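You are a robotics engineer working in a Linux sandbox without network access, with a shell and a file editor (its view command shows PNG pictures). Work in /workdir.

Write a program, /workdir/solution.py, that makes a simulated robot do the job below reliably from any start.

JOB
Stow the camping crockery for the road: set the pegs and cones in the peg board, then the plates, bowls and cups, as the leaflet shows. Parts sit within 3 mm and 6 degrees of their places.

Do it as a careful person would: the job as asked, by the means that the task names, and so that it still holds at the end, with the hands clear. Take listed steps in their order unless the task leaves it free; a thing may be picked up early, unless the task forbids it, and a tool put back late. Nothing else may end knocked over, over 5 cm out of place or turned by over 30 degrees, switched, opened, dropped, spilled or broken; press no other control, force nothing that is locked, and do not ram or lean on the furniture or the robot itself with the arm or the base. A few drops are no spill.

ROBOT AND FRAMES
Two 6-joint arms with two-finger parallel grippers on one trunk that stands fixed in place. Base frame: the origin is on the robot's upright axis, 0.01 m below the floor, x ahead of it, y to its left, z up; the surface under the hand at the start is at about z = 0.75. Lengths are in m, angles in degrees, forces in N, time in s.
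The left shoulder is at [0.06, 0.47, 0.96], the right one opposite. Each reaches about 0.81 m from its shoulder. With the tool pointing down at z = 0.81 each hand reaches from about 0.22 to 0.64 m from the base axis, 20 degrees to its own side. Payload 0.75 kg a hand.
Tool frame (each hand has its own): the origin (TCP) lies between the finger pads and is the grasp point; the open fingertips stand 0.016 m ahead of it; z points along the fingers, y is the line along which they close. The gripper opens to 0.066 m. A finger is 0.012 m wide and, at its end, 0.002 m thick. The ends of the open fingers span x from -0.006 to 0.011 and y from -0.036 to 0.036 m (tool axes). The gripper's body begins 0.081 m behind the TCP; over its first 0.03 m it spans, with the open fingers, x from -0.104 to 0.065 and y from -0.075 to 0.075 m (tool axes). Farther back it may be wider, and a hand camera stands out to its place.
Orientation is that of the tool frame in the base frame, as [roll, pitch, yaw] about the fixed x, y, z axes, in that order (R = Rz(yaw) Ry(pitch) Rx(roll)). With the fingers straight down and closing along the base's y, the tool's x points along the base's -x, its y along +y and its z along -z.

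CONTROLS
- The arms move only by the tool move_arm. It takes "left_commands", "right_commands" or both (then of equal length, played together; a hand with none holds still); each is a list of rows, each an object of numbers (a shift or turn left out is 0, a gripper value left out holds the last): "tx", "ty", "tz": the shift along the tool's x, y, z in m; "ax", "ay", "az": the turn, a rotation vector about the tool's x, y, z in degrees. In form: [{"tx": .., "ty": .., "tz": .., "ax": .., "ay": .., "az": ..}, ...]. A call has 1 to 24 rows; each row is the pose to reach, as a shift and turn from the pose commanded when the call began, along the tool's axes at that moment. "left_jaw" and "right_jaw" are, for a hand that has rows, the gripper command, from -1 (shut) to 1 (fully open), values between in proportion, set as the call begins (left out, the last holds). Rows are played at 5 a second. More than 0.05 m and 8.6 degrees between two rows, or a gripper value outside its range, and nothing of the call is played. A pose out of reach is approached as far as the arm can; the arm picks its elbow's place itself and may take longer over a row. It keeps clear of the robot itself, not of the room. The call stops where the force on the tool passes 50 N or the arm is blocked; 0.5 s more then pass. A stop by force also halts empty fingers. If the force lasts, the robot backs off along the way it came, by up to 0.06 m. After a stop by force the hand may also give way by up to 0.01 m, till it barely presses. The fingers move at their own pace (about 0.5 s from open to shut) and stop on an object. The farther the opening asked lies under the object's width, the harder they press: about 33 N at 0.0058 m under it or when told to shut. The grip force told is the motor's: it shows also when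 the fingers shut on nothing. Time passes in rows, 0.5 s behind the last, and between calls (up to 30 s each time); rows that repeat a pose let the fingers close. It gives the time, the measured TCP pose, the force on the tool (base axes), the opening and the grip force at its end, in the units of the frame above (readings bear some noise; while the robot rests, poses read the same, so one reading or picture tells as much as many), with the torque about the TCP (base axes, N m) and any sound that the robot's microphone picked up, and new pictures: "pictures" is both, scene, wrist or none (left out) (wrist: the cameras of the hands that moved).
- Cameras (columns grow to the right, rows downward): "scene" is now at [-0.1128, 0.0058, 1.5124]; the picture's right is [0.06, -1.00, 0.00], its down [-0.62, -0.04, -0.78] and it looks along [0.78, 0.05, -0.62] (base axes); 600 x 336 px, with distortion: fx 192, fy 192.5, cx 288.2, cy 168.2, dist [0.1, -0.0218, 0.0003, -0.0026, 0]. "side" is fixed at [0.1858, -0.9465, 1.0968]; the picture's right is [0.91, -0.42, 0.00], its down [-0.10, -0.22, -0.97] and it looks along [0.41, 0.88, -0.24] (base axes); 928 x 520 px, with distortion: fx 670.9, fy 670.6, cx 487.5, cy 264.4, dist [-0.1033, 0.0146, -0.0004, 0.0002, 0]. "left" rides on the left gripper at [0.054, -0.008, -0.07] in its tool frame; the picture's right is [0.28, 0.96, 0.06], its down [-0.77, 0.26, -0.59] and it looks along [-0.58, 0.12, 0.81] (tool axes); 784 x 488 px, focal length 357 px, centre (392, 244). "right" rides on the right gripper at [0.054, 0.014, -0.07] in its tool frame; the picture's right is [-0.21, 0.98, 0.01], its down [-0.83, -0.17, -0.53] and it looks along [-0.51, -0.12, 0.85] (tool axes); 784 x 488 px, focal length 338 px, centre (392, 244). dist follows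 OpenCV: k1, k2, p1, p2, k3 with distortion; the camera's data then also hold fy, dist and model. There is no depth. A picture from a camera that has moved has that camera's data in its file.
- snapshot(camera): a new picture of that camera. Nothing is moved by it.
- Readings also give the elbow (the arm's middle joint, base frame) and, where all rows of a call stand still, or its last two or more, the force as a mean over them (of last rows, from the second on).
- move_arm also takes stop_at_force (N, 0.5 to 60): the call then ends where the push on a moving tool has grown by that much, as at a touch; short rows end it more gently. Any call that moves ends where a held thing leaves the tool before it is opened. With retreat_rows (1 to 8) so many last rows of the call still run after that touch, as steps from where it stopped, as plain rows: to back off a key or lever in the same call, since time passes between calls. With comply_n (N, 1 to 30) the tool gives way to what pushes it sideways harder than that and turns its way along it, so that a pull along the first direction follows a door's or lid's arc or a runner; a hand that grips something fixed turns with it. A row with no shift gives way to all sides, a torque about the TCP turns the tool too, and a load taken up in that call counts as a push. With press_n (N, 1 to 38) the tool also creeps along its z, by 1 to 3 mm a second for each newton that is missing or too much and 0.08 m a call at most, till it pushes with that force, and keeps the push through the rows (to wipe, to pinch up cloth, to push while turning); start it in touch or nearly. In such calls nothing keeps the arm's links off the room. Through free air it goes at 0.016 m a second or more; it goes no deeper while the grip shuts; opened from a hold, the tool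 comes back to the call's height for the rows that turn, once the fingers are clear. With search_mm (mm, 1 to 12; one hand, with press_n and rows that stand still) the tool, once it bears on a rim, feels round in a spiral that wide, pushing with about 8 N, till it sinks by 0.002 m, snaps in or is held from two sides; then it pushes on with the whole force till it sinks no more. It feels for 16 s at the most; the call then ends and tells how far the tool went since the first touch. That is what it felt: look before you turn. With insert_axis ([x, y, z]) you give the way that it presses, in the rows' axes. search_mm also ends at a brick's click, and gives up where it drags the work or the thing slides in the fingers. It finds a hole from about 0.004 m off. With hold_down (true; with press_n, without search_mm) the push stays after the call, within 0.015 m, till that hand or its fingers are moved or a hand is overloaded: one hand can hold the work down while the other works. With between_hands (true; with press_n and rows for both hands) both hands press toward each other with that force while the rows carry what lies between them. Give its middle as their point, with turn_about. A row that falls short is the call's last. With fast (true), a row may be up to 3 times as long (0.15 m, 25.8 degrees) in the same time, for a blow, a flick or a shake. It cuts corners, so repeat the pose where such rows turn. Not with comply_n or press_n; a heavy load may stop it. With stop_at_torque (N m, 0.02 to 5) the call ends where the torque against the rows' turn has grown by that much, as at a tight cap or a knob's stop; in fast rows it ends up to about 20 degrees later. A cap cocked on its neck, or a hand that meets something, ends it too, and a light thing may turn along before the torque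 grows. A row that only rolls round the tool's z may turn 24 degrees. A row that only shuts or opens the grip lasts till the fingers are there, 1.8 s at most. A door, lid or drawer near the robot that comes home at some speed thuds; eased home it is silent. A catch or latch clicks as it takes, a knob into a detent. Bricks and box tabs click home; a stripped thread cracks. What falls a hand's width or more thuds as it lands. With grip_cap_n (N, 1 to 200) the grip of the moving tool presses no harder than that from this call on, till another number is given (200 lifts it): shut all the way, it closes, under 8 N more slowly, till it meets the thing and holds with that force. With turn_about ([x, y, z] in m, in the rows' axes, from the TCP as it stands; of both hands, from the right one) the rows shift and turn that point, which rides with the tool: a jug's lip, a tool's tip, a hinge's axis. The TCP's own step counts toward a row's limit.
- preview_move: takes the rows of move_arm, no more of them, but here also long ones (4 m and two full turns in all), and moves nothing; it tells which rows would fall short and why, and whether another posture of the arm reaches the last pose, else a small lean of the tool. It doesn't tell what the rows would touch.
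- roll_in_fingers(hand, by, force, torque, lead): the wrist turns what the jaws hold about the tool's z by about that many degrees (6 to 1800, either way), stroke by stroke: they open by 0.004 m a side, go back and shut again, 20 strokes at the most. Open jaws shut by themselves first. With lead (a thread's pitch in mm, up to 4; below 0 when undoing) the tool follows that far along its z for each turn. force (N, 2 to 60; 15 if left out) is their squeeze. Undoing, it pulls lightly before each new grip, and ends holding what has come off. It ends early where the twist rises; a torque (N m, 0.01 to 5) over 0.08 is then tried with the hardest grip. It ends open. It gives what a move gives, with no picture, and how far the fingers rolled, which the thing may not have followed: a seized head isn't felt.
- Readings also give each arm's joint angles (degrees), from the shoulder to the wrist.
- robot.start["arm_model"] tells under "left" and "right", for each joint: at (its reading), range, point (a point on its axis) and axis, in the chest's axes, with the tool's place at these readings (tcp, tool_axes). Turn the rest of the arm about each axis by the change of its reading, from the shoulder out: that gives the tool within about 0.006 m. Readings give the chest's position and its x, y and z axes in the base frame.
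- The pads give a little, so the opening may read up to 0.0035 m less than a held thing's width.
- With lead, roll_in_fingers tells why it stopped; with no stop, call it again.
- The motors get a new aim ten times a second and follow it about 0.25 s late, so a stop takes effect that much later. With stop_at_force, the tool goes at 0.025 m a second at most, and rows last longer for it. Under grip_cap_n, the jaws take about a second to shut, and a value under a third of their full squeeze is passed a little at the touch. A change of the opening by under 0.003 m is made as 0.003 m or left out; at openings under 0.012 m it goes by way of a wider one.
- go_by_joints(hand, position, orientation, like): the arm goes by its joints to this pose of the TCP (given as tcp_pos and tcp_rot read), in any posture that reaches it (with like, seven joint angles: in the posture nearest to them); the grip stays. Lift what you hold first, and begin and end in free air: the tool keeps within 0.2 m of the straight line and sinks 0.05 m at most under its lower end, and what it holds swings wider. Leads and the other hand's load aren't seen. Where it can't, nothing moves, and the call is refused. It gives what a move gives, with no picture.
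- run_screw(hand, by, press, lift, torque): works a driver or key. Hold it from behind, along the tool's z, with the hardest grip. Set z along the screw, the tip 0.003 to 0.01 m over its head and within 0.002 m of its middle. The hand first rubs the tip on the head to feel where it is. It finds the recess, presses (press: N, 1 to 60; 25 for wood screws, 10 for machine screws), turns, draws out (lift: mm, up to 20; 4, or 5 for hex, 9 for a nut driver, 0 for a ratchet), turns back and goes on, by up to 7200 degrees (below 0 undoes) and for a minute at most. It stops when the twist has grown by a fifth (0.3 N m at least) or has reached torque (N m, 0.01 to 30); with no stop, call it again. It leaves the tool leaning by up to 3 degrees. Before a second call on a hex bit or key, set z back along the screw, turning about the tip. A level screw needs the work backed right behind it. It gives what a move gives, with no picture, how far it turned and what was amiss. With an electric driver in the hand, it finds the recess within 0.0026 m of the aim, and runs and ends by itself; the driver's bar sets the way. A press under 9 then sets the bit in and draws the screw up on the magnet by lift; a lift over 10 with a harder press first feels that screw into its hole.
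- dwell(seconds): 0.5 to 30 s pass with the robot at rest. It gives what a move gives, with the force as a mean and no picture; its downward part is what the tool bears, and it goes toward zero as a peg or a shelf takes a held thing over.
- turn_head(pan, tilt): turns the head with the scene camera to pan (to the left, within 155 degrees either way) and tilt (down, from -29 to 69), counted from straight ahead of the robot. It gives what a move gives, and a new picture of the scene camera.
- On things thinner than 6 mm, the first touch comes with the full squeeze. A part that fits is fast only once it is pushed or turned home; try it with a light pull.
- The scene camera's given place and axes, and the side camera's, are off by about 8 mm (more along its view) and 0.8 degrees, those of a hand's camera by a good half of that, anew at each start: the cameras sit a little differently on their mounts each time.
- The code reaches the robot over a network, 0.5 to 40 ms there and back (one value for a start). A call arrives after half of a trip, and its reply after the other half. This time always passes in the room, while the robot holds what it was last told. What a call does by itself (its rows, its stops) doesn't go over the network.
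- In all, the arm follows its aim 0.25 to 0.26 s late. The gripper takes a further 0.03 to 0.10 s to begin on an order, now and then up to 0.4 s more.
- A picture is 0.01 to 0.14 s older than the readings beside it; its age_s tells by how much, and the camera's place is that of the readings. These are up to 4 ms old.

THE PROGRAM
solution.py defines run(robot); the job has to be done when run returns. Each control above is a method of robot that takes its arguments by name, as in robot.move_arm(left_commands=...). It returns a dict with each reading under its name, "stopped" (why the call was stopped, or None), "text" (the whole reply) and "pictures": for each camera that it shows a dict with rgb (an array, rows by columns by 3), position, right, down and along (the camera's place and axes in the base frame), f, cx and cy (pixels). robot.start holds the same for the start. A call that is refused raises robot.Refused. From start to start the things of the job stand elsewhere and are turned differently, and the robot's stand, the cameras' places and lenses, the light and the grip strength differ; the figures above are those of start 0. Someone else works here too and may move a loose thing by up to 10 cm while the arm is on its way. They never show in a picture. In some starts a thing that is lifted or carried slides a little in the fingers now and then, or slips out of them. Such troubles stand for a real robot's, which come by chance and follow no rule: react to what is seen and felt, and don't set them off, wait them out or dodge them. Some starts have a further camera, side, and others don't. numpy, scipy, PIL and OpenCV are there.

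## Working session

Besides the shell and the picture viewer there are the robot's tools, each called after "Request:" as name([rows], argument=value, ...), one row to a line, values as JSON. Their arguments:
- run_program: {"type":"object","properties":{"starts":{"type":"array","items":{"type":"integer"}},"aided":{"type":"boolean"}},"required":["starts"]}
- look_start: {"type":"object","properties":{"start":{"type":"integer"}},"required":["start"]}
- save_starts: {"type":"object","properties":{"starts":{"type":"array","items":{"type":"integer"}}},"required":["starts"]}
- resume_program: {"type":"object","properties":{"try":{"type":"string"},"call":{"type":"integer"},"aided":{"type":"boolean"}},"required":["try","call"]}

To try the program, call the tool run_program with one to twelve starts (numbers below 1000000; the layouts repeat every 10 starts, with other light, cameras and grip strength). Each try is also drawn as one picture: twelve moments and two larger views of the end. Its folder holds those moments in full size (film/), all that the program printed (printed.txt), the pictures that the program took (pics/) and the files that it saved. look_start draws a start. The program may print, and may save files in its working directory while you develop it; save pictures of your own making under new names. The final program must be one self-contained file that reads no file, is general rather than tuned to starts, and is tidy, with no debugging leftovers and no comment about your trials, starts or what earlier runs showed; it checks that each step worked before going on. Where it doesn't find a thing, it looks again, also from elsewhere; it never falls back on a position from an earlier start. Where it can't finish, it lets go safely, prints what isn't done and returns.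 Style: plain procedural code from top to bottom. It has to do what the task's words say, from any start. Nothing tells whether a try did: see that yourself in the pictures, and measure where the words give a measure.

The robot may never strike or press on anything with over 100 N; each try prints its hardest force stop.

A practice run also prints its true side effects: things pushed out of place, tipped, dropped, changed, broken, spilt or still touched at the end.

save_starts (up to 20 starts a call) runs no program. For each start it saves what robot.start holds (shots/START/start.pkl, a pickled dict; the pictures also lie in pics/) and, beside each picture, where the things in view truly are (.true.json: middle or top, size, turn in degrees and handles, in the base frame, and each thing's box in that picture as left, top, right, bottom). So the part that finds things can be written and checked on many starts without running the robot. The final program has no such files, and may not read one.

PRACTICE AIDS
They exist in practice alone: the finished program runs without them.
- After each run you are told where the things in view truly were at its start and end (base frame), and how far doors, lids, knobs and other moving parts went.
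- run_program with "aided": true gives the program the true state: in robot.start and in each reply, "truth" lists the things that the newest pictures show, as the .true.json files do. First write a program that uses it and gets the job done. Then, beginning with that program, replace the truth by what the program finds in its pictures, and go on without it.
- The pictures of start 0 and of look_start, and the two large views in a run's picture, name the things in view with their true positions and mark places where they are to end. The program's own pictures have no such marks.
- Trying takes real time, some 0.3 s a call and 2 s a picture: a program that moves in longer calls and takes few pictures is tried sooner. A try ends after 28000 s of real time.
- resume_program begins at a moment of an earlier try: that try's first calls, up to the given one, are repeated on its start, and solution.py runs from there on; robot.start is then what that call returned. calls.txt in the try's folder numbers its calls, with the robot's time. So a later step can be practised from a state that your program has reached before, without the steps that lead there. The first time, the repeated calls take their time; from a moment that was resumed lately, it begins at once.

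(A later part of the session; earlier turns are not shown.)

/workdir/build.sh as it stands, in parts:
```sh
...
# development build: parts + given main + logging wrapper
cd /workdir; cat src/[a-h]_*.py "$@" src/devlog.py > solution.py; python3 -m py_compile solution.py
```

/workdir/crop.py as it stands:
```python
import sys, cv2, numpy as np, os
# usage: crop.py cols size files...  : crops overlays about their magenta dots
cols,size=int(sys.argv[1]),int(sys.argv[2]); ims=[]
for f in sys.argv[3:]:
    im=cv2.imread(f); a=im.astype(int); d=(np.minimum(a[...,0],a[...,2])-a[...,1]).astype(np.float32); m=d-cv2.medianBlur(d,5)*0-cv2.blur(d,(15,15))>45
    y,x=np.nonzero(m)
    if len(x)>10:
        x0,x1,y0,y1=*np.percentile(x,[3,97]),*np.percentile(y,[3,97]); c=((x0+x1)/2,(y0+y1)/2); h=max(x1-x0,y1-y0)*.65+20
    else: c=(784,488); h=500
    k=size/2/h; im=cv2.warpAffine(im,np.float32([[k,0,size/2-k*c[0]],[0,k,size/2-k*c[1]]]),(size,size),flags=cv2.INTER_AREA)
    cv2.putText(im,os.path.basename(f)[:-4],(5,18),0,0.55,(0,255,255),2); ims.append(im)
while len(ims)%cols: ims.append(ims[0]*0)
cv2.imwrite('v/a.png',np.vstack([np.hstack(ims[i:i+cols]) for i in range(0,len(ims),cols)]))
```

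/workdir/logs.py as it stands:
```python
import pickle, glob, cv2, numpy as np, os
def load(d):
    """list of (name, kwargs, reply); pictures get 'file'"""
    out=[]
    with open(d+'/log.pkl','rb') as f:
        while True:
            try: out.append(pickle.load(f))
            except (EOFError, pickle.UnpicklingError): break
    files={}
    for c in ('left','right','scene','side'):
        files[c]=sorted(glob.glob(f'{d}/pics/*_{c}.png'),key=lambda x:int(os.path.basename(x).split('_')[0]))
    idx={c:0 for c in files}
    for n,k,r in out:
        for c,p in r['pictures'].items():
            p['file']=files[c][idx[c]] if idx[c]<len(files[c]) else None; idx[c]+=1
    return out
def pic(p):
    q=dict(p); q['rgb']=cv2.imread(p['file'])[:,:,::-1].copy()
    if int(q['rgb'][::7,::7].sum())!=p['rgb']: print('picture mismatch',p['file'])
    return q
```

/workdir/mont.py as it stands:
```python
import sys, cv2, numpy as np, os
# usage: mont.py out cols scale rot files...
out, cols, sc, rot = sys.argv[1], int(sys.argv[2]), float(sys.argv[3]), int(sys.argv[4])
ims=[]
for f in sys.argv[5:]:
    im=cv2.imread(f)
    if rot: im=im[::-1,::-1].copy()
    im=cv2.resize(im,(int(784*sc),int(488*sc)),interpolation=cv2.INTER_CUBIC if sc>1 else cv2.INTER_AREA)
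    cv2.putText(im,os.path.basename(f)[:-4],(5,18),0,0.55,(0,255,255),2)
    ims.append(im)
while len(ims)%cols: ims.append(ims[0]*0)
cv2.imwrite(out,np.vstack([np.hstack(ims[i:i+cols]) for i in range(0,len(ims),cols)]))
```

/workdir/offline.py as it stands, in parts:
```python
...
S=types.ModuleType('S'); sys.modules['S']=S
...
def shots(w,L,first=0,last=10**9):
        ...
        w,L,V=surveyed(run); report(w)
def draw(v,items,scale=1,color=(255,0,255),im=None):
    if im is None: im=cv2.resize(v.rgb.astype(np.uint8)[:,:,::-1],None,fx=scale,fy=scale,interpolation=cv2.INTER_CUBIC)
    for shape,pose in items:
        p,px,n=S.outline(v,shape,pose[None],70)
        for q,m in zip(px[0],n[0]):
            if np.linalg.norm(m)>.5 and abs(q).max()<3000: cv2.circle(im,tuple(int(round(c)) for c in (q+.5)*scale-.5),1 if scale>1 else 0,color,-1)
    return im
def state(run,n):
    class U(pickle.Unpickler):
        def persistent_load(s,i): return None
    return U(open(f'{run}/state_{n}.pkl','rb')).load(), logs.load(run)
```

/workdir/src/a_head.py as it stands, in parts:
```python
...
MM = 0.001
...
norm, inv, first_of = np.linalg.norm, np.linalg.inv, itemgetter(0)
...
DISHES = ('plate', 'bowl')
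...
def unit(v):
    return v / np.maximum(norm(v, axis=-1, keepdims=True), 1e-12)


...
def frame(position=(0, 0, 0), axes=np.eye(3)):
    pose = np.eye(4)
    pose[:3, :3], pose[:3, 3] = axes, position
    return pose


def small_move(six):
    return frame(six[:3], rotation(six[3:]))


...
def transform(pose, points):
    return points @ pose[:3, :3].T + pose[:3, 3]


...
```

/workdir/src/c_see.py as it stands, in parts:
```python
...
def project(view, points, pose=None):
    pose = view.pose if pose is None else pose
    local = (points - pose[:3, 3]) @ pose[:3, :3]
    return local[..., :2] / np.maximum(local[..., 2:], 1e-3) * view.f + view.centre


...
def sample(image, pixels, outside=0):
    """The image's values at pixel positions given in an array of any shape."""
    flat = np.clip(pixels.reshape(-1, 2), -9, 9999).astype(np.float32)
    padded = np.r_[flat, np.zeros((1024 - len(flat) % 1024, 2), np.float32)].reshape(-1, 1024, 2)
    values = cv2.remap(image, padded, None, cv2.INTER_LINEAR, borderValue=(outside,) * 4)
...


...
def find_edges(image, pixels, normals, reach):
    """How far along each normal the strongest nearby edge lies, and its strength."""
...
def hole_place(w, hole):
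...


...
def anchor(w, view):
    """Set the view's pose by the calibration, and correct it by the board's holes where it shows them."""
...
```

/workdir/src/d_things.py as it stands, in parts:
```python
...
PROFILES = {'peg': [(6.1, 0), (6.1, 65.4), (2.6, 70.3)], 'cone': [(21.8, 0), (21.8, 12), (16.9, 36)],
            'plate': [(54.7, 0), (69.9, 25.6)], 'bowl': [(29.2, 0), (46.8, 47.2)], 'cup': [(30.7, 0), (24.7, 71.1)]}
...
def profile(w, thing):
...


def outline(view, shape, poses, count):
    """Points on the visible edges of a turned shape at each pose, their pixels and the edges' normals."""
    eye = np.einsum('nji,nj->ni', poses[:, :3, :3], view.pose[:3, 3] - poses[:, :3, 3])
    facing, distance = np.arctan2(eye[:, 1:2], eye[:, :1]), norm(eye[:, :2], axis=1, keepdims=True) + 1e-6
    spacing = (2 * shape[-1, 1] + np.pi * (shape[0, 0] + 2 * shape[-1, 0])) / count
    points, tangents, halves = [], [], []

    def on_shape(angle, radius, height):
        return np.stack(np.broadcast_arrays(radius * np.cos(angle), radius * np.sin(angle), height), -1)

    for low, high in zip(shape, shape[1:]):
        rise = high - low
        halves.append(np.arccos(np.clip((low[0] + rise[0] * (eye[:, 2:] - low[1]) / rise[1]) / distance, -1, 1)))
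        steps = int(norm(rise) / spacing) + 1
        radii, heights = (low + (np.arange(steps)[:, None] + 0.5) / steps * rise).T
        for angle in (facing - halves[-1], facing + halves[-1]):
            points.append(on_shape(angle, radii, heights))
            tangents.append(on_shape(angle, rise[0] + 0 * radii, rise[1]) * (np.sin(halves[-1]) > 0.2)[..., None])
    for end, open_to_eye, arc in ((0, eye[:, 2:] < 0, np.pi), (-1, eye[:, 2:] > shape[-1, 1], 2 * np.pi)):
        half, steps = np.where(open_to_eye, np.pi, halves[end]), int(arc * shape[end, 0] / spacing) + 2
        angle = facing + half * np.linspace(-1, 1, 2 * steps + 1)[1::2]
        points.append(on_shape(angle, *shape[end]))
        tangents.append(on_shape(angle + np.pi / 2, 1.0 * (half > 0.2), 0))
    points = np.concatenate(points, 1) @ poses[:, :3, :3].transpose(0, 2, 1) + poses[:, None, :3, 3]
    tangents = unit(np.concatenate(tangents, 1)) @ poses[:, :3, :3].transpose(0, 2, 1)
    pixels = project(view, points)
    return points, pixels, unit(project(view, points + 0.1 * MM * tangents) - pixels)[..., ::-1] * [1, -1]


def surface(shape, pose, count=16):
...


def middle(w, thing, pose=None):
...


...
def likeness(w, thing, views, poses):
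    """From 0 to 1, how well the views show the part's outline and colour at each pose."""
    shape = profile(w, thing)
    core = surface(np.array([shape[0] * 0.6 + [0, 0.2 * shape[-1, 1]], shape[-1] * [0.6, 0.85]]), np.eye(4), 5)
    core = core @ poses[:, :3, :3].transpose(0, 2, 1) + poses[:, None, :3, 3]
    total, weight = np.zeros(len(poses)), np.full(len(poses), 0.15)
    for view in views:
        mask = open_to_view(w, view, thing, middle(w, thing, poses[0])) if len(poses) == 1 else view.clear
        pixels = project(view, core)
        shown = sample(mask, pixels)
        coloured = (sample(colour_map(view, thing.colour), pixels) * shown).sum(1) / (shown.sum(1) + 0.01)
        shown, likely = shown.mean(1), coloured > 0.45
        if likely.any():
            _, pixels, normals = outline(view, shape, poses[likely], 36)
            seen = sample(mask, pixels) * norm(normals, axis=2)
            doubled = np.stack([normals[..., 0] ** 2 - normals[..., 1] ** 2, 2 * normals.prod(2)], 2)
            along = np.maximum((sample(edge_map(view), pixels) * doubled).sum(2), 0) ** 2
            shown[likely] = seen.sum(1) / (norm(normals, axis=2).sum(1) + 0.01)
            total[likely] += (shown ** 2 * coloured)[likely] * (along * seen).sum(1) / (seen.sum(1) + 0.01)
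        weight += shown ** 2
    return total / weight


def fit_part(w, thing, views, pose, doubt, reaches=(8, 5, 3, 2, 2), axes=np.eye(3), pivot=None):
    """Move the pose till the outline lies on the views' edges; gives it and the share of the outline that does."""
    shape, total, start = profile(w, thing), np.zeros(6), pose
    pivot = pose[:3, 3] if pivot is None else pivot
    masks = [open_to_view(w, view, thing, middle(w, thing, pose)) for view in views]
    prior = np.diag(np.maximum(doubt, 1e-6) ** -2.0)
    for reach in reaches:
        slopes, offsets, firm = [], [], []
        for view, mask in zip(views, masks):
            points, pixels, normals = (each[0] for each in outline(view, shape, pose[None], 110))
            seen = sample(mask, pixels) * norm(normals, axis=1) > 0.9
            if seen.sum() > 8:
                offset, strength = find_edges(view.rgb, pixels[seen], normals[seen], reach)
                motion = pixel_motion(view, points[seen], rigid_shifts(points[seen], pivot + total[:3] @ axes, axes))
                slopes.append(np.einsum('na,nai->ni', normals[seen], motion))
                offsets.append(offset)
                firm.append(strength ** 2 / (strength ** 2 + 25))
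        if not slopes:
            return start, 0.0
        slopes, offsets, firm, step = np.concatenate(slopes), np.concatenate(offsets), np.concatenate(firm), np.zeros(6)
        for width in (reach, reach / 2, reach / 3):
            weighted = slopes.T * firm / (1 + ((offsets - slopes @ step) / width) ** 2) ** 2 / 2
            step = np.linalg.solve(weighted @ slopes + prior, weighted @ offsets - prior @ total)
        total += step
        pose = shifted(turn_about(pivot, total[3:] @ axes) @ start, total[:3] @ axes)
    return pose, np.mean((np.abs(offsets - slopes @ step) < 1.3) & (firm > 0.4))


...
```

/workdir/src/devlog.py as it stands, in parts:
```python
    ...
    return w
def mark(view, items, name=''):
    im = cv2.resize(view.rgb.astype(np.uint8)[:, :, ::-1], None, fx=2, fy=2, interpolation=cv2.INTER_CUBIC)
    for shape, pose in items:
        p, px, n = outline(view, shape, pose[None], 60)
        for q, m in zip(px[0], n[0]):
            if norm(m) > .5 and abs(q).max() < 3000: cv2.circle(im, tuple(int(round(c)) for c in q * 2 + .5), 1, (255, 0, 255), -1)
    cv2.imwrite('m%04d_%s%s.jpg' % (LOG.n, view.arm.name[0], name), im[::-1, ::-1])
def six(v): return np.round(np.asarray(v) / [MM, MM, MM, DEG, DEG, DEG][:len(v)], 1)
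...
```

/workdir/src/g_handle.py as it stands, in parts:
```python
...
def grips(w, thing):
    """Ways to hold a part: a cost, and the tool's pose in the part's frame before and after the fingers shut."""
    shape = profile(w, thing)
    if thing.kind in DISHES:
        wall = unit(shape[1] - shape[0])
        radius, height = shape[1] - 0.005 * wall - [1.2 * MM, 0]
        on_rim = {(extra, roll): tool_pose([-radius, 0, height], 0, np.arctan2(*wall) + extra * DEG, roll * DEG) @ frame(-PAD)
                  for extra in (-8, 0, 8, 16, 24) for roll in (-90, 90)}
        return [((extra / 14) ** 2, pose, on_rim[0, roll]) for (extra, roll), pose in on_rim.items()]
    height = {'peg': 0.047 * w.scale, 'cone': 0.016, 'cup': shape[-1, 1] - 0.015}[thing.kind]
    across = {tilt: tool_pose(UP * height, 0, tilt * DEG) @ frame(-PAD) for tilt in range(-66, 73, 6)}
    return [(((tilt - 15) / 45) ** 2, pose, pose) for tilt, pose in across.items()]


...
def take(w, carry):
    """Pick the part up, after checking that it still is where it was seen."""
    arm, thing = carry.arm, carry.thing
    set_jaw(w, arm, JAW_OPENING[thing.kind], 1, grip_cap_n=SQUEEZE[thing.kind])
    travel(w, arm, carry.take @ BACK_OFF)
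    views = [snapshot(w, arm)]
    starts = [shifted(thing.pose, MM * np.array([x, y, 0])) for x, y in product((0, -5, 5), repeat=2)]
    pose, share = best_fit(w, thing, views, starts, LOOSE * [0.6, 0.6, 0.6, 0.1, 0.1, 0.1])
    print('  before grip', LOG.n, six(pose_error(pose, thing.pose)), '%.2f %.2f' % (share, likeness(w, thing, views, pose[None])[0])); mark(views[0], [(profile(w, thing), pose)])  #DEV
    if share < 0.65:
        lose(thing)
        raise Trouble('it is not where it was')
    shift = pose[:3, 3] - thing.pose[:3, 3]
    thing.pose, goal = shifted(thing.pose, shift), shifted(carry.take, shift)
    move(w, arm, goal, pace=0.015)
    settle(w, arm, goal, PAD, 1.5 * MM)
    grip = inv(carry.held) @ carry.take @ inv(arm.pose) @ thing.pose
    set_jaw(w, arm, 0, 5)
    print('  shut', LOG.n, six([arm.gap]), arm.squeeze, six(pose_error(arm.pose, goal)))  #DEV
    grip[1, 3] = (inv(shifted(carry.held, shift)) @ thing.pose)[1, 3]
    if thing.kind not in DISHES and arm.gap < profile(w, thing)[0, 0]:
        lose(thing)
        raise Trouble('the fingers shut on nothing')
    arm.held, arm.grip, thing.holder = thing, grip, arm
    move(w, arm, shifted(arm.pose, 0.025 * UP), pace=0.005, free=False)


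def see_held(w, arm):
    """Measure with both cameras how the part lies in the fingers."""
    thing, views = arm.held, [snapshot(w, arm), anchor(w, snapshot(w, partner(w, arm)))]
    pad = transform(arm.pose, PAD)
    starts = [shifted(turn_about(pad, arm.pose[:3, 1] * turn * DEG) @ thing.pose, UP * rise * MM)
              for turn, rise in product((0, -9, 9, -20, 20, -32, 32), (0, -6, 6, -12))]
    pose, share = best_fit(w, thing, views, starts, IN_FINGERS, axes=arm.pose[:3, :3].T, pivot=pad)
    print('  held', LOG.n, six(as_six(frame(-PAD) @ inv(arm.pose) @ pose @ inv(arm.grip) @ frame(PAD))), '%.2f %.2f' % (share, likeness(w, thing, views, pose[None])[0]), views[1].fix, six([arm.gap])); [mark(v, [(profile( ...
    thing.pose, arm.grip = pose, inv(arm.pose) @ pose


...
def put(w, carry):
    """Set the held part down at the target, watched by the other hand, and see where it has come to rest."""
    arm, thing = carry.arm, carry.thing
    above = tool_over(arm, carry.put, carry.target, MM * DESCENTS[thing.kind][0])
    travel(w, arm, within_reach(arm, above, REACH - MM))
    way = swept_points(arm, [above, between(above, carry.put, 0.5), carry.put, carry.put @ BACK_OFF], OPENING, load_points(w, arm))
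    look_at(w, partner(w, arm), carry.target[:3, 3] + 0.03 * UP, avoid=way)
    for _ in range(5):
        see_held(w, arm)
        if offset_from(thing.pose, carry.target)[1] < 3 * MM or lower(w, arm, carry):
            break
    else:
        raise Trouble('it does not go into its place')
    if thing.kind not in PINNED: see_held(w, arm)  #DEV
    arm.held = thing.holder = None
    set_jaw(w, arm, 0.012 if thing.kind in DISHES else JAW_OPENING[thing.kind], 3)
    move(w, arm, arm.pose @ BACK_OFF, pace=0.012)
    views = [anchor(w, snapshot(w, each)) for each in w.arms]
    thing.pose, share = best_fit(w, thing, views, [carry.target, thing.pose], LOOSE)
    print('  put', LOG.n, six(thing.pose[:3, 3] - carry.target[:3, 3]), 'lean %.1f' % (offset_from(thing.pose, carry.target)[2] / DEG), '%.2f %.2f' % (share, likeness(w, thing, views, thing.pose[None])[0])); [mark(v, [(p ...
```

View /workdir/v/a.png

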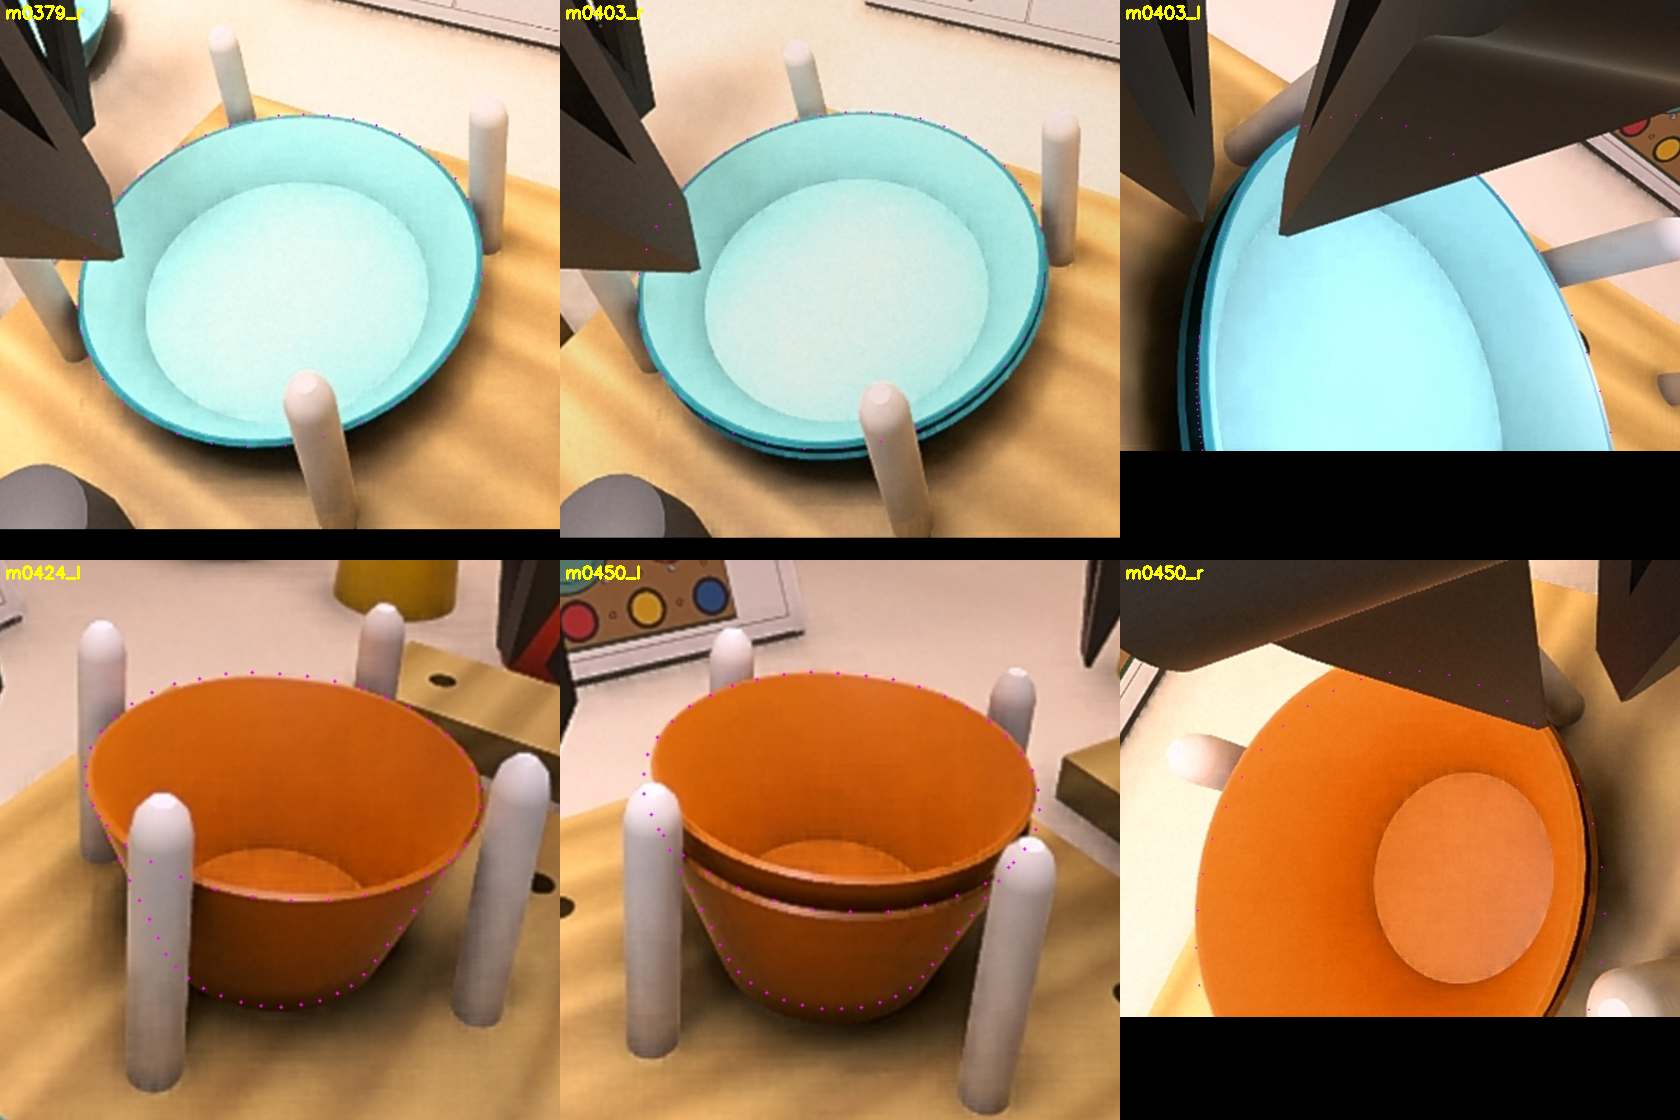

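```bash
cd /workdir && cat > an16.py <<'E'
from offline import *
import io, contextlib
from scipy.ndimage import maximum_filter
for run,n in (('runs/011_start2',35),('runs/011_start1',35),('runs/011_start9',35)):
    w,L=state(run,n)
    V=[S.anchor(w,v) for v in shots(w,L,1,110)]
    for t in w.things[:4]:
        sh=S.profile(w,t); vs=[v for v in V if S.sample(v.clear,S.project(v,S.surface(sh,t.pose))).mean()>.7 and np.linalg.norm(v.pose[:3,3]-t.pose[:3,3])<.45 and (v.arm.side>0)==(t.kind=='plate')]
        R=np.arange(-6,6,.2)+sh[0,0]*1000/w.scale; Z=np.arange(0,9,.25); acc=np.zeros((len(R),len(Z)))
        for v in vs:
            pose,s=S.fit_part(w,t,[v],t.pose,S.STANDING*2*S.MM,(4,3,2,2))
            a=np.linspace(0,2*np.pi,90); eye=S.transform(np.linalg.inv(pose),v.pose[:3,3])
            soft=cv2.GaussianBlur(v.rgb,(0,0),.7); g=np.sqrt((cv2.Sobel(soft,-1,1,0)**2+cv2.Sobel(soft,-1,0,1)**2).sum(2))/8
            for i,r in enumerate(R):
                for j,z in enumerate(Z):
                    p=np.c_[r*np.cos(a),r*np.sin(a),z+0*a]*w.scale/1000
                    c=p+(eye-p)*((sh[-1,1]-p[:,2])/(eye[2]-p[:,2]))[:,None]
                    px=S.project(v,S.transform(pose,p)); ok=(np.linalg.norm(c[:,:2],axis=1)<sh[-1,0]-.008)&(S.sample(v.clear,px)>.9)
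                    if ok.sum()>5: acc[i,j]+=np.minimum(S.sample(g,px[ok]),12).mean()*ok.mean()
        i,j=np.unravel_index(acc.argmax(),acc.shape); print(t.kind,len(vs),R[i],Z[j],acc.max()/max(len(vs),1))
E
python3 an16.py
```

```text
plate 1 51.70000000000001 4.0 11.194268226623535
plate 1 50.90000000000001 4.0 9.466666666666667
bowl 0 23.200000000000003 0.0 0.0
bowl 1 26.200000000000006 5.0 7.582469081878662
plate 2 51.9 3.5 8.960326221254137
plate 2 51.5 3.5 4.653019626935324
bowl 0 23.2 0.0 0.0
bowl 1 26.400000000000002 4.75 6.851098442077637
plate 0 48.7 0.0 0.0
plate 2 51.300000000000004 3.5 12.0
bowl 0 23.2 0.0 0.0
bowl 2 26.200000000000003 5.0 7.083135827382405
```

```bash
cd /workdir && cat > an17.py <<'E'
from offline import *
from scipy.optimize import least_squares
w,L=state('runs/012_start2',450)
V={v.n+342:v for v in shots(w,L,5,200)}
print(list(V))
def circ(c,r,n=120):
    a=np.linspace(0,2*np.pi,n,endpoint=False); return c+r*np.c_[np.cos(a),np.sin(a),0*a], np.c_[-np.sin(a),np.cos(a),0*a]
def fit(vs,c,r,vis):
    x=np.r_[c,r]
    for reach in (6,4,3,2,2):
        obs=[]
        for v in vs:
            p,t=circ(x[:3],x[3]); px=S.project(v,p); n=S.unit(S.project(v,p+1e-4*t)-px)[:,::-1]*[1,-1]
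            o,s=S.find_edges(v.rgb,px,n,reach); ok=(S.sample(v.clear,px)>.9)&(s>3)&vis(v,p); obs.append((ok,(px+o[:,None]*n)[ok],n[ok]))
        f=lambda x: np.concatenate([((S.project(v,circ(x[:3],x[3])[0][ok])-q)*n).sum(1) for v,(ok,q,n) in zip(vs,obs)])
        x=least_squares(f,x,loss='cauchy',f_scale=reach/5,x_scale=1e-3).x
    return x,np.mean(abs(f(x))<.7),[o[0].sum() for o in obs]
for kind,hole,ns,fl,lift in (('plate',(1,2),(378,379),(51.5,3.6),0),('plate',(1,2),(402,403),(51.5,3.6),6),('bowl',(4,2),(423,424),(26.3,4.9),0),('bowl',(4,2),(449,450),(26.3,4.9),10)):
    vs=[S.anchor(w,V[n]) for n in ns]; c=S.hole_place(w,hole); r,h=np.array(S.PROFILES[kind][-1])*w.scale/1000
    x,s,n=fit(vs,c+S.UP*(h+lift/1000),r,lambda v,p:True); print(kind,'rim',(x[:3]-c)*1000/w.scale,x[3]*1000/w.scale,s,n,[v.fix for v in vs])
    def vis(v,p):
        e=v.pose[:3,3]; q=p+(e-p)*((x[2]-p[:,2])/(e[2]-p[:,2]))[:,None]; return np.linalg.norm(q[:,:2]-x[:2],axis=1)<r-.006
    y,s,n=fit(vs,np.r_[x[:2],x[2]-h+fl[1]/1000],fl[0]*w.scale/1000,vis); print('  floor',(y[:3]-c)*1000/w.scale,y[3]*1000/w.scale,s,n)
E
python3 an17.py; python3 -c "
import json,glob
for s in (0,3,4):
  for f in glob.glob('shots/%d/pics/*scene.true.json'%s):
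    d=json.load(open(f)); d=d if isinstance(d,list) else d['things']; print(d[0].get('size'),d[-1].get('size'),d[-2].get('size'))"
```

```text
[352, 354, 356, 359, 367, 368, 374, 375, 378, 379, 382, 389, 390, 398, 399, 402, 403, 406, 413, 414, 419, 420, 423, 424, 429, 436, 437, 445, 446, 449, 450, 453, 462, 463, 469, 470, 473, 474, 477, 486, 487, 490, 491, 494, 495, 498, 505, 506, 509, 510, 513, 514]
plate rim [ 1.55 -0.26 25.32] 70.0461186842986 0.9403973509933775 [np.int64(44), np.int64(107)] [(0, array([-0.,  0., -0., -0., -0.,  0.])), (0, array([-0., -0.,  0., -0., -0., -0.]))]
  floor [ 1.21 -0.61  4.2 ] 51.83604879522954 0.9182389937106918 [np.int64(39), np.int64(120)]
plate rim [-0.93  0.71 32.44] 69.46516025017357 0.5634920634920635 [np.int64(41), np.int64(85)] [(0, array([-0.,  0.,  0.,  0.,  0.,  0.])), (0, array([-0., -0.,  0.,  0., -0., -0.]))]
  floor [-0.3   3.7  12.27] 52.05158383235398 0.42953020134228187 [np.int64(34), np.int64(115)]
bowl rim [ 0.95  1.11 48.08] 47.57529400540378 0.5494505494505495 [np.int64(113), np.int64(69)] [(3, array([-0.65, -0.2 ,  0.41, -0.01,  0.01, -0.1 ])), (0, array([ 0.,  0., -0., -0., -0.,  0.]))]
  floor [1.67 0.95 3.65] 26.873775667802512 0.8762886597938144 [np.int64(33), np.int64(64)]
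bowl rim [-2.25  6.05 63.  ] 44.99625583292378 0.8368794326241135 [np.int64(114), np.int64(27)] [(2, array([-0.33, -0.05, -0.02,  0.01, -0.1 , -0.01])), (0, array([-0.,  0.,  0.,  0., -0.,  0.]))]
  floor [-2.8   5.61 19.67] 27.509071134403207 0.6710526315789473 [np.int64(32), np.int64(44)]
[0.357, 0.251, 0.023] [0.143, 0.143, 0.028] [0.063, 0.063, 0.074]
[0.325, 0.229, 0.021] [0.13, 0.13, 0.026] [0.058, 0.058, 0.067]
[0.33, 0.232, 0.022] [0.132, 0.132, 0.026] [0.059, 0.059, 0.068]
```

```bash
cd /workdir && python3 - <<'E'
p='src/d_things.py'; s=open(p).read()
s=s.replace('''def outline(view, shape, poses, count):
    """Points on the visible edges of a turned shape at each pose, their pixels and the edges' normals."""
''','''def outline(w, thing, view, poses, count):
    """Points on the part's visible edges at each pose, their pixels and the edges' normals."""
    shape = profile(w, thing)
''')
s=s.replace('''    points = np.concatenate(points, 1) @ poses''','''    if thing.kind in DISHES:
        angle = facing + np.linspace(0, 2 * np.pi, count // 2, endpoint=False)
        points.append(on_shape(angle, *MM * w.scale * np.array(FLOORS[thing.kind])))
        sight = eye[:, None] - points[-1]
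        at_rim = points[-1] + sight * (shape[-1, 1] - points[-1][..., 2:]) / np.maximum(sight[..., 2:], MM)
        tangents.append(on_shape(angle + np.pi / 2, 1.0 * (norm(at_rim[..., :2], axis=2) < shape[-1, 0] - 0.006), 0))
    points = np.concatenate(points, 1) @ poses''')
s=s.replace("HUES = ","FLOORS = {'plate': (51.7, 3.9), 'bowl': (26.6, 4.2)}\nHUES = ")
s=s.replace("outline(view, shape, poses[likely], 36)","outline(w, thing, view, poses[likely], 36)").replace("outline(view, shape, pose[None], 110)","outline(w, thing, view, pose[None], 110)")
s=s.replace("    shape, total, start = profile(w, thing), np.zeros(6), pose","    total, start = np.zeros(6), pose")
open(p,'w').write(s)
p='src/g_handle.py'; s=open(p).read()
s=s.replace("mark(views[0], [(profile(w, thing), pose)])","mark(w, views[0], thing, pose)").replace("mark(v, [(profile(w, thing), pose)])","mark(w, v, thing, pose)").replace("mark(v, [(profile(w, thing), thing.pose)])","mark(w, v, thing, thing.pose)")
open(p,'w').write(s)
p='src/devlog.py'; s=open(p).read()
s=s.replace("def mark(view, items, name=''):","def mark(w, view, thing, pose, name=''):").replace("    for shape, pose in items:\n        p, px, n = outline(view, shape, pose[None], 60)","    if pose is not None:\n        p, px, n = outline(w, thing, view, pose[None], 60)")
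open(p,'w').write(s)
p='offline.py'; s=open(p).read()
s=s.replace("def draw(v,items,","def draw(w,v,items,").replace("for shape,pose in items:\n        p,px,n=S.outline(v,shape,pose[None],70)","for t,pose in items:\n        p,px,n=S.outline(w,t,v,pose[None],70)")
s+='''def show(w,v,items,name):
    cv2.imwrite('v/%s.png'%name,draw(w,v,items,2)[::-1,::-1]); return 'v/%s.png'%name
'''
open(p,'w').write(s)
E
cat > an18.py <<'E'
from offline import *
w,L=state('runs/012_start2',450)
V={v.n+342:v for v in shots(w,L,5,110)}
rng=np.random.default_rng(0); F=[]
for t in w.things[:4]: t.pose=t.place.pose
for t,ns in zip(sorted(w.things[:4],key=lambda t:(t.kind!='plate',t.pose[2,3])),((378,379),(402,403),(423,424),(449,450))):
    vs=[S.anchor(w,V[n]) for n in ns]; R=[]
    base=S.frame(S.hole_place(w,t.place.hole))
    for i in range(60):
        p=t.pose@S.small_move(rng.normal(size=6)*[.0015,.0015,.003,.02,.02,0])
        p,s=S.fit_part(w,t,vs,p,S.LOOSE,(6,4,3,2,2),pivot=S.middle(w,t,p)); R.append((s,p))
    R.sort(key=lambda r:-r[0]); print(t.kind)
    for s,p in R[:16:3]: print('  %.2f %.2f'%(s,S.likeness(w,t,vs,p[None])[0]),S.six(p[:3,3]-base[:3,3]),np.degrees(p[:2,2]))
    F+=[show(w,v,[(t,R[0][1])],'t%d'%(v.n+342)) for v in vs]
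os.system('python3 crop.py 3 560 '+' '.join(F[2:]))
E
python3 an18.py
```

```text
plate
  1.00 0.00 [ 0.4 -0.4  2. ] [ 0.22 -0.68]
  1.00 0.00 [ 0.1  0.6 -0.7] [ 1.48 -0.9 ]
  1.00 0.00 [ 0.1 -0.7  2.4] [ 0.34 -0.5 ]
  1.00 0.00 [ 1.   0.2 -0.8] [ 0.81 -0.58]
  1.00 0.00 [ 1.8 -0.1 -0.7] [ 0.08 -0.33]
  1.00 0.00 [ 1.1 -0.3  2.3] [-0.6  -0.85]
plate
  0.90 0.40 [0.  3.8 8. ] [-1.07 -2.67]
  0.86 0.06 [0.8 4.  5.9] [-2.66 -1.58]
  0.85 0.39 [-0.2  3.5  8.4] [-0.71 -3.02]
  0.84 0.40 [0.  3.7 8. ] [-1.   -2.78]
  0.83 0.40 [-0.1  3.6  8.2] [-0.9  -2.88]
  0.83 0.34 [0.6 3.9 6.8] [-1.58 -1.65]
bowl
  1.00 0.00 [ 0.4 -0.5  3.4] [-0.25  0.04]
  1.00 0.00 [-0.6 -1.5  5.7] [0.53 0.28]
  0.94 0.00 [ 1.9  1.  -0.1] [-1.35 -0.17]
  0.94 0.00 [ 1.9  1.1 -0.1] [-1.34 -0.17]
  0.92 0.00 [ 1.9  1.1 -0.2] [-1.35 -0.26]
  0.92 0.00 [ 1.9  1.1 -0.1] [-1.34 -0.17]
bowl
  0.77 0.58 [ 4.9 -0.1 10.6] [-0.18  0.14]
  0.72 0.56 [ 4.8 -0.1 10.7] [-0.66 -0.08]
  0.63 0.46 [ 3.2  1.  11.5] [ 0.12 -0.12]
  0.57 0.43 [ 2.3  1.5 12. ] [ 0.44 -0.05]
  0.53 0.34 [ 0.5  1.7 11.6] [0.82 3.42]
  0.48 0.27 [-0.1  1.1 11.6] [-4.31 -0.07]
```

View /workdir/v/a.png

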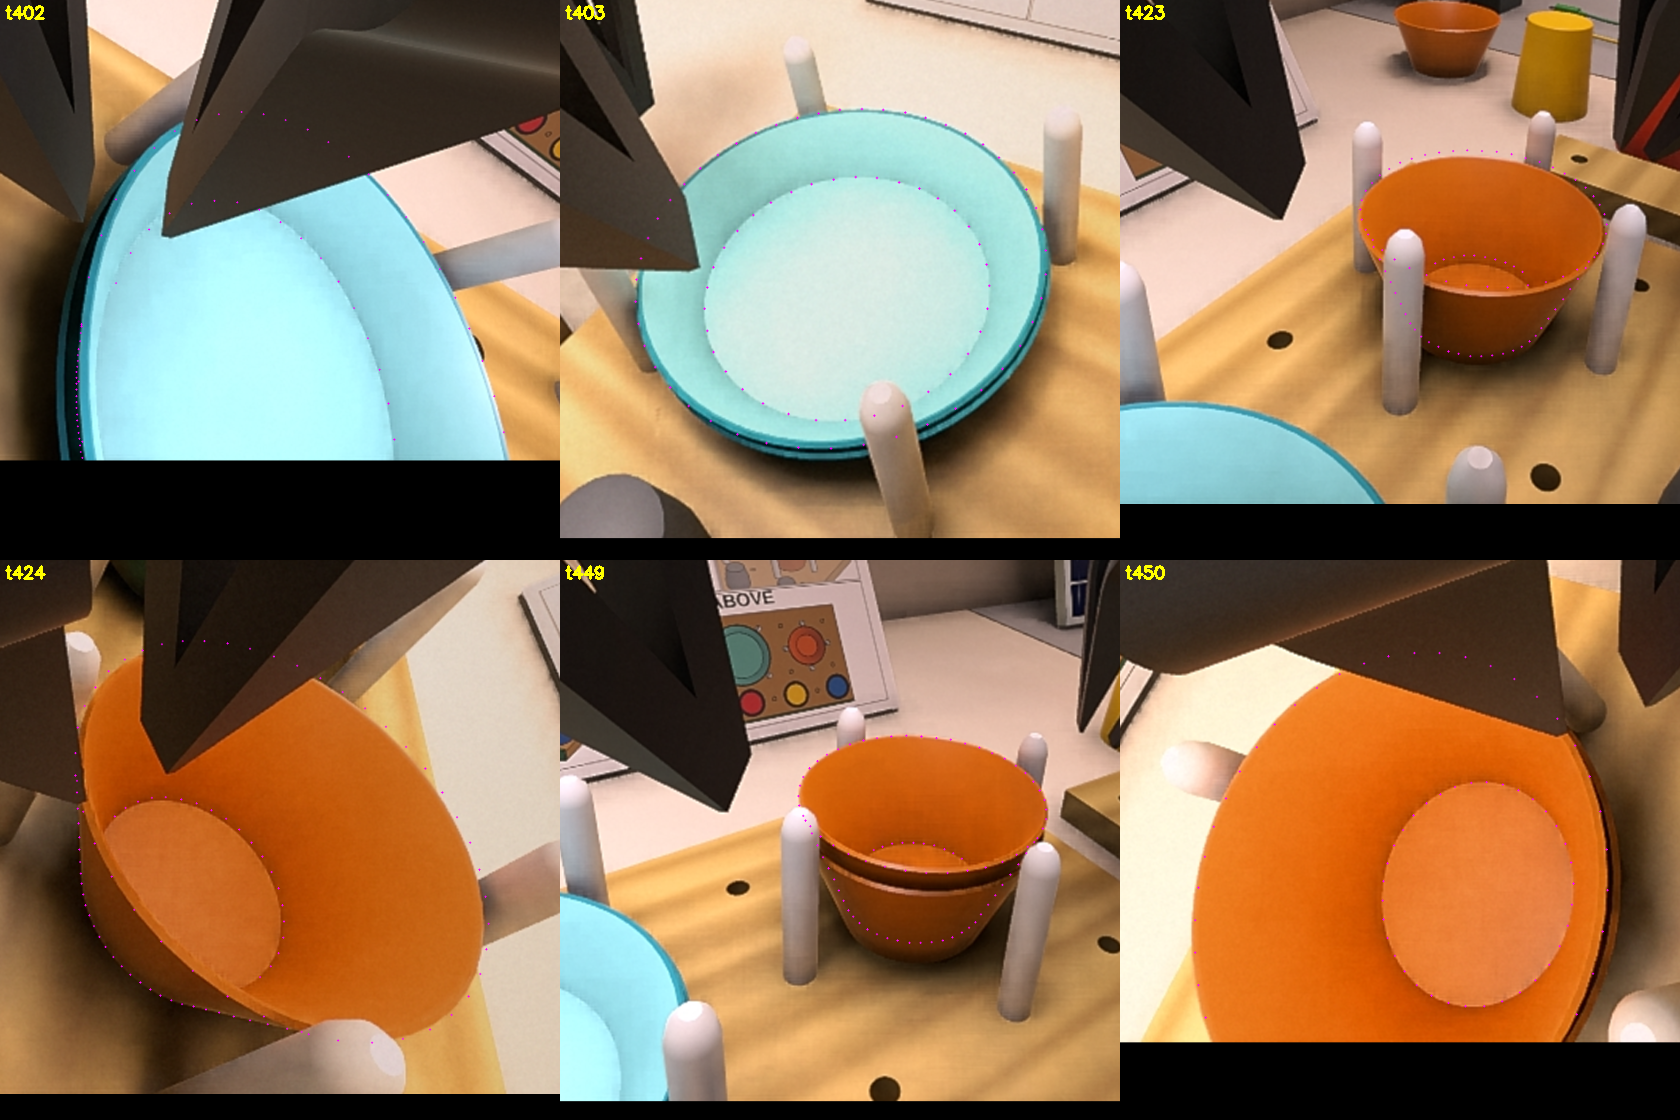

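```bash
cd /workdir && cat > an19.py <<'E'
from offline import *
w,L=state('runs/012_start2',450)
V={v.n+342:v for v in shots(w,L,5,200)}
for t in w.things[:4]: t.pose=t.place.pose
pegs=[t for t in w.things if t.kind=='peg']
for n in (378,379,402,403,423,424,449,450,462,473,486,494,513):
    v=V[n]; o=[]
    for t in pegs:
        if np.linalg.norm(t.pose[:3,3]-v.pose[:3,3])>.36 or (t.place.hole[0]>2)!=(n>410): continue
        top=S.transform(t.place.pose,S.UP*.066)
        if S.sample(v.clear,S.project(v,top[None]))[0]<.9: continue
        p,s=S.fit_part(w,t,[v],t.place.pose,np.array([.002,.002,.002,0,0,0]),(10,6,4,3,2))
        o.append('%s %s %.2f'%(t.place.hole,S.six(p[:3,3]-t.place.pose[:3,3]),s))
    print(n,v.arm.name[0],np.degrees(v.joints).round(),*o)
F=[show(w,V[n],[(t,t.place.pose) for t in pegs if t.place.hole[0]>2],'t%d'%n) for n in (449,450,486,513)]
os.system('python3 mont.py v/a.png 2 1.1 0 '+' '.join(F))
E
python3 an19.py | sed 's/  */ /g'
```

```text
378 l [26. 50. 62. 33. 58. 10.] (2, 3) [-0. 0.8 0.5] 0.96
379 r [46. 38. 58. -2. 65. 0.] (2, 3) [ 0.3 -0.2 -0.4] 0.87 (2, 1) [-0.1 -1.3 0.5] 0.92 (0, 3) [ 0. -0.5 -0.5] 0.90
402 l [25. 48. 62. 34. 59. 9.] (2, 3) [0.1 0.6 0.4] 0.96
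403 r [46. 38. 58. -2. 65. 0.] (2, 3) [ 0.3 -0.4 -0.3] 0.91 (2, 1) [-0.2 -1.5 0.6] 0.97 (0, 3) [ 0.1 -0.5 -0.4] 0.88
423 l [ 43. 44. 56. 18. 57. -39.] (3, 2) [0.7 0.4 0.4] 1.00 (4, 1) [0.9 0.1 0.1] 0.98 (4, 3) [ 1.1 0.2 -0.1] 1.00 (5, 2) [1.1 0.4 0. ] 1.00
424 r [ 38. 29. 93. -6. 39. -78.] (4, 3) [ 0.8 -1. 0.6] 0.87 (5, 2) [ 1.2 -0.4 0.8] 0.96
449 l [54. 39. 63. -1. 50. 2.] (3, 2) [ 0.8 0.2 -0. ] 1.00 (4, 1) [ 0.4 0.2 -0.1] 1.00 (4, 3) [1.5 1.3 0.9] 0.86 (5, 2) [ 1.1 0.8 -0.2] 1.00
450 r [33. 28. 91. 4. 42. 77.] (4, 3) [ 1.8 -0.4 1.9] 0.73
462 r [55. 48. 51. -2. 57. 1.]
473 l [ 52. 4. 120. -2. 28. 5.]
486 r [48. 32. 79. -1. 52. 0.] (4, 1) [-0.6 -0.8 0.2] 0.99 (4, 3) [ 0.4 -0.7 1.3] 0.65
494 l [ 58. 17. 101. -2. 34. 4.] (4, 1) [ 0.3 0.5 -0. ] 0.45
513 l [64. 34. 73. -1. 45. 3.] (3, 2) [0.5 0.5 0.2] 0.89 (5, 2) [ 1.4 0.8 -0.2] 0.99
```

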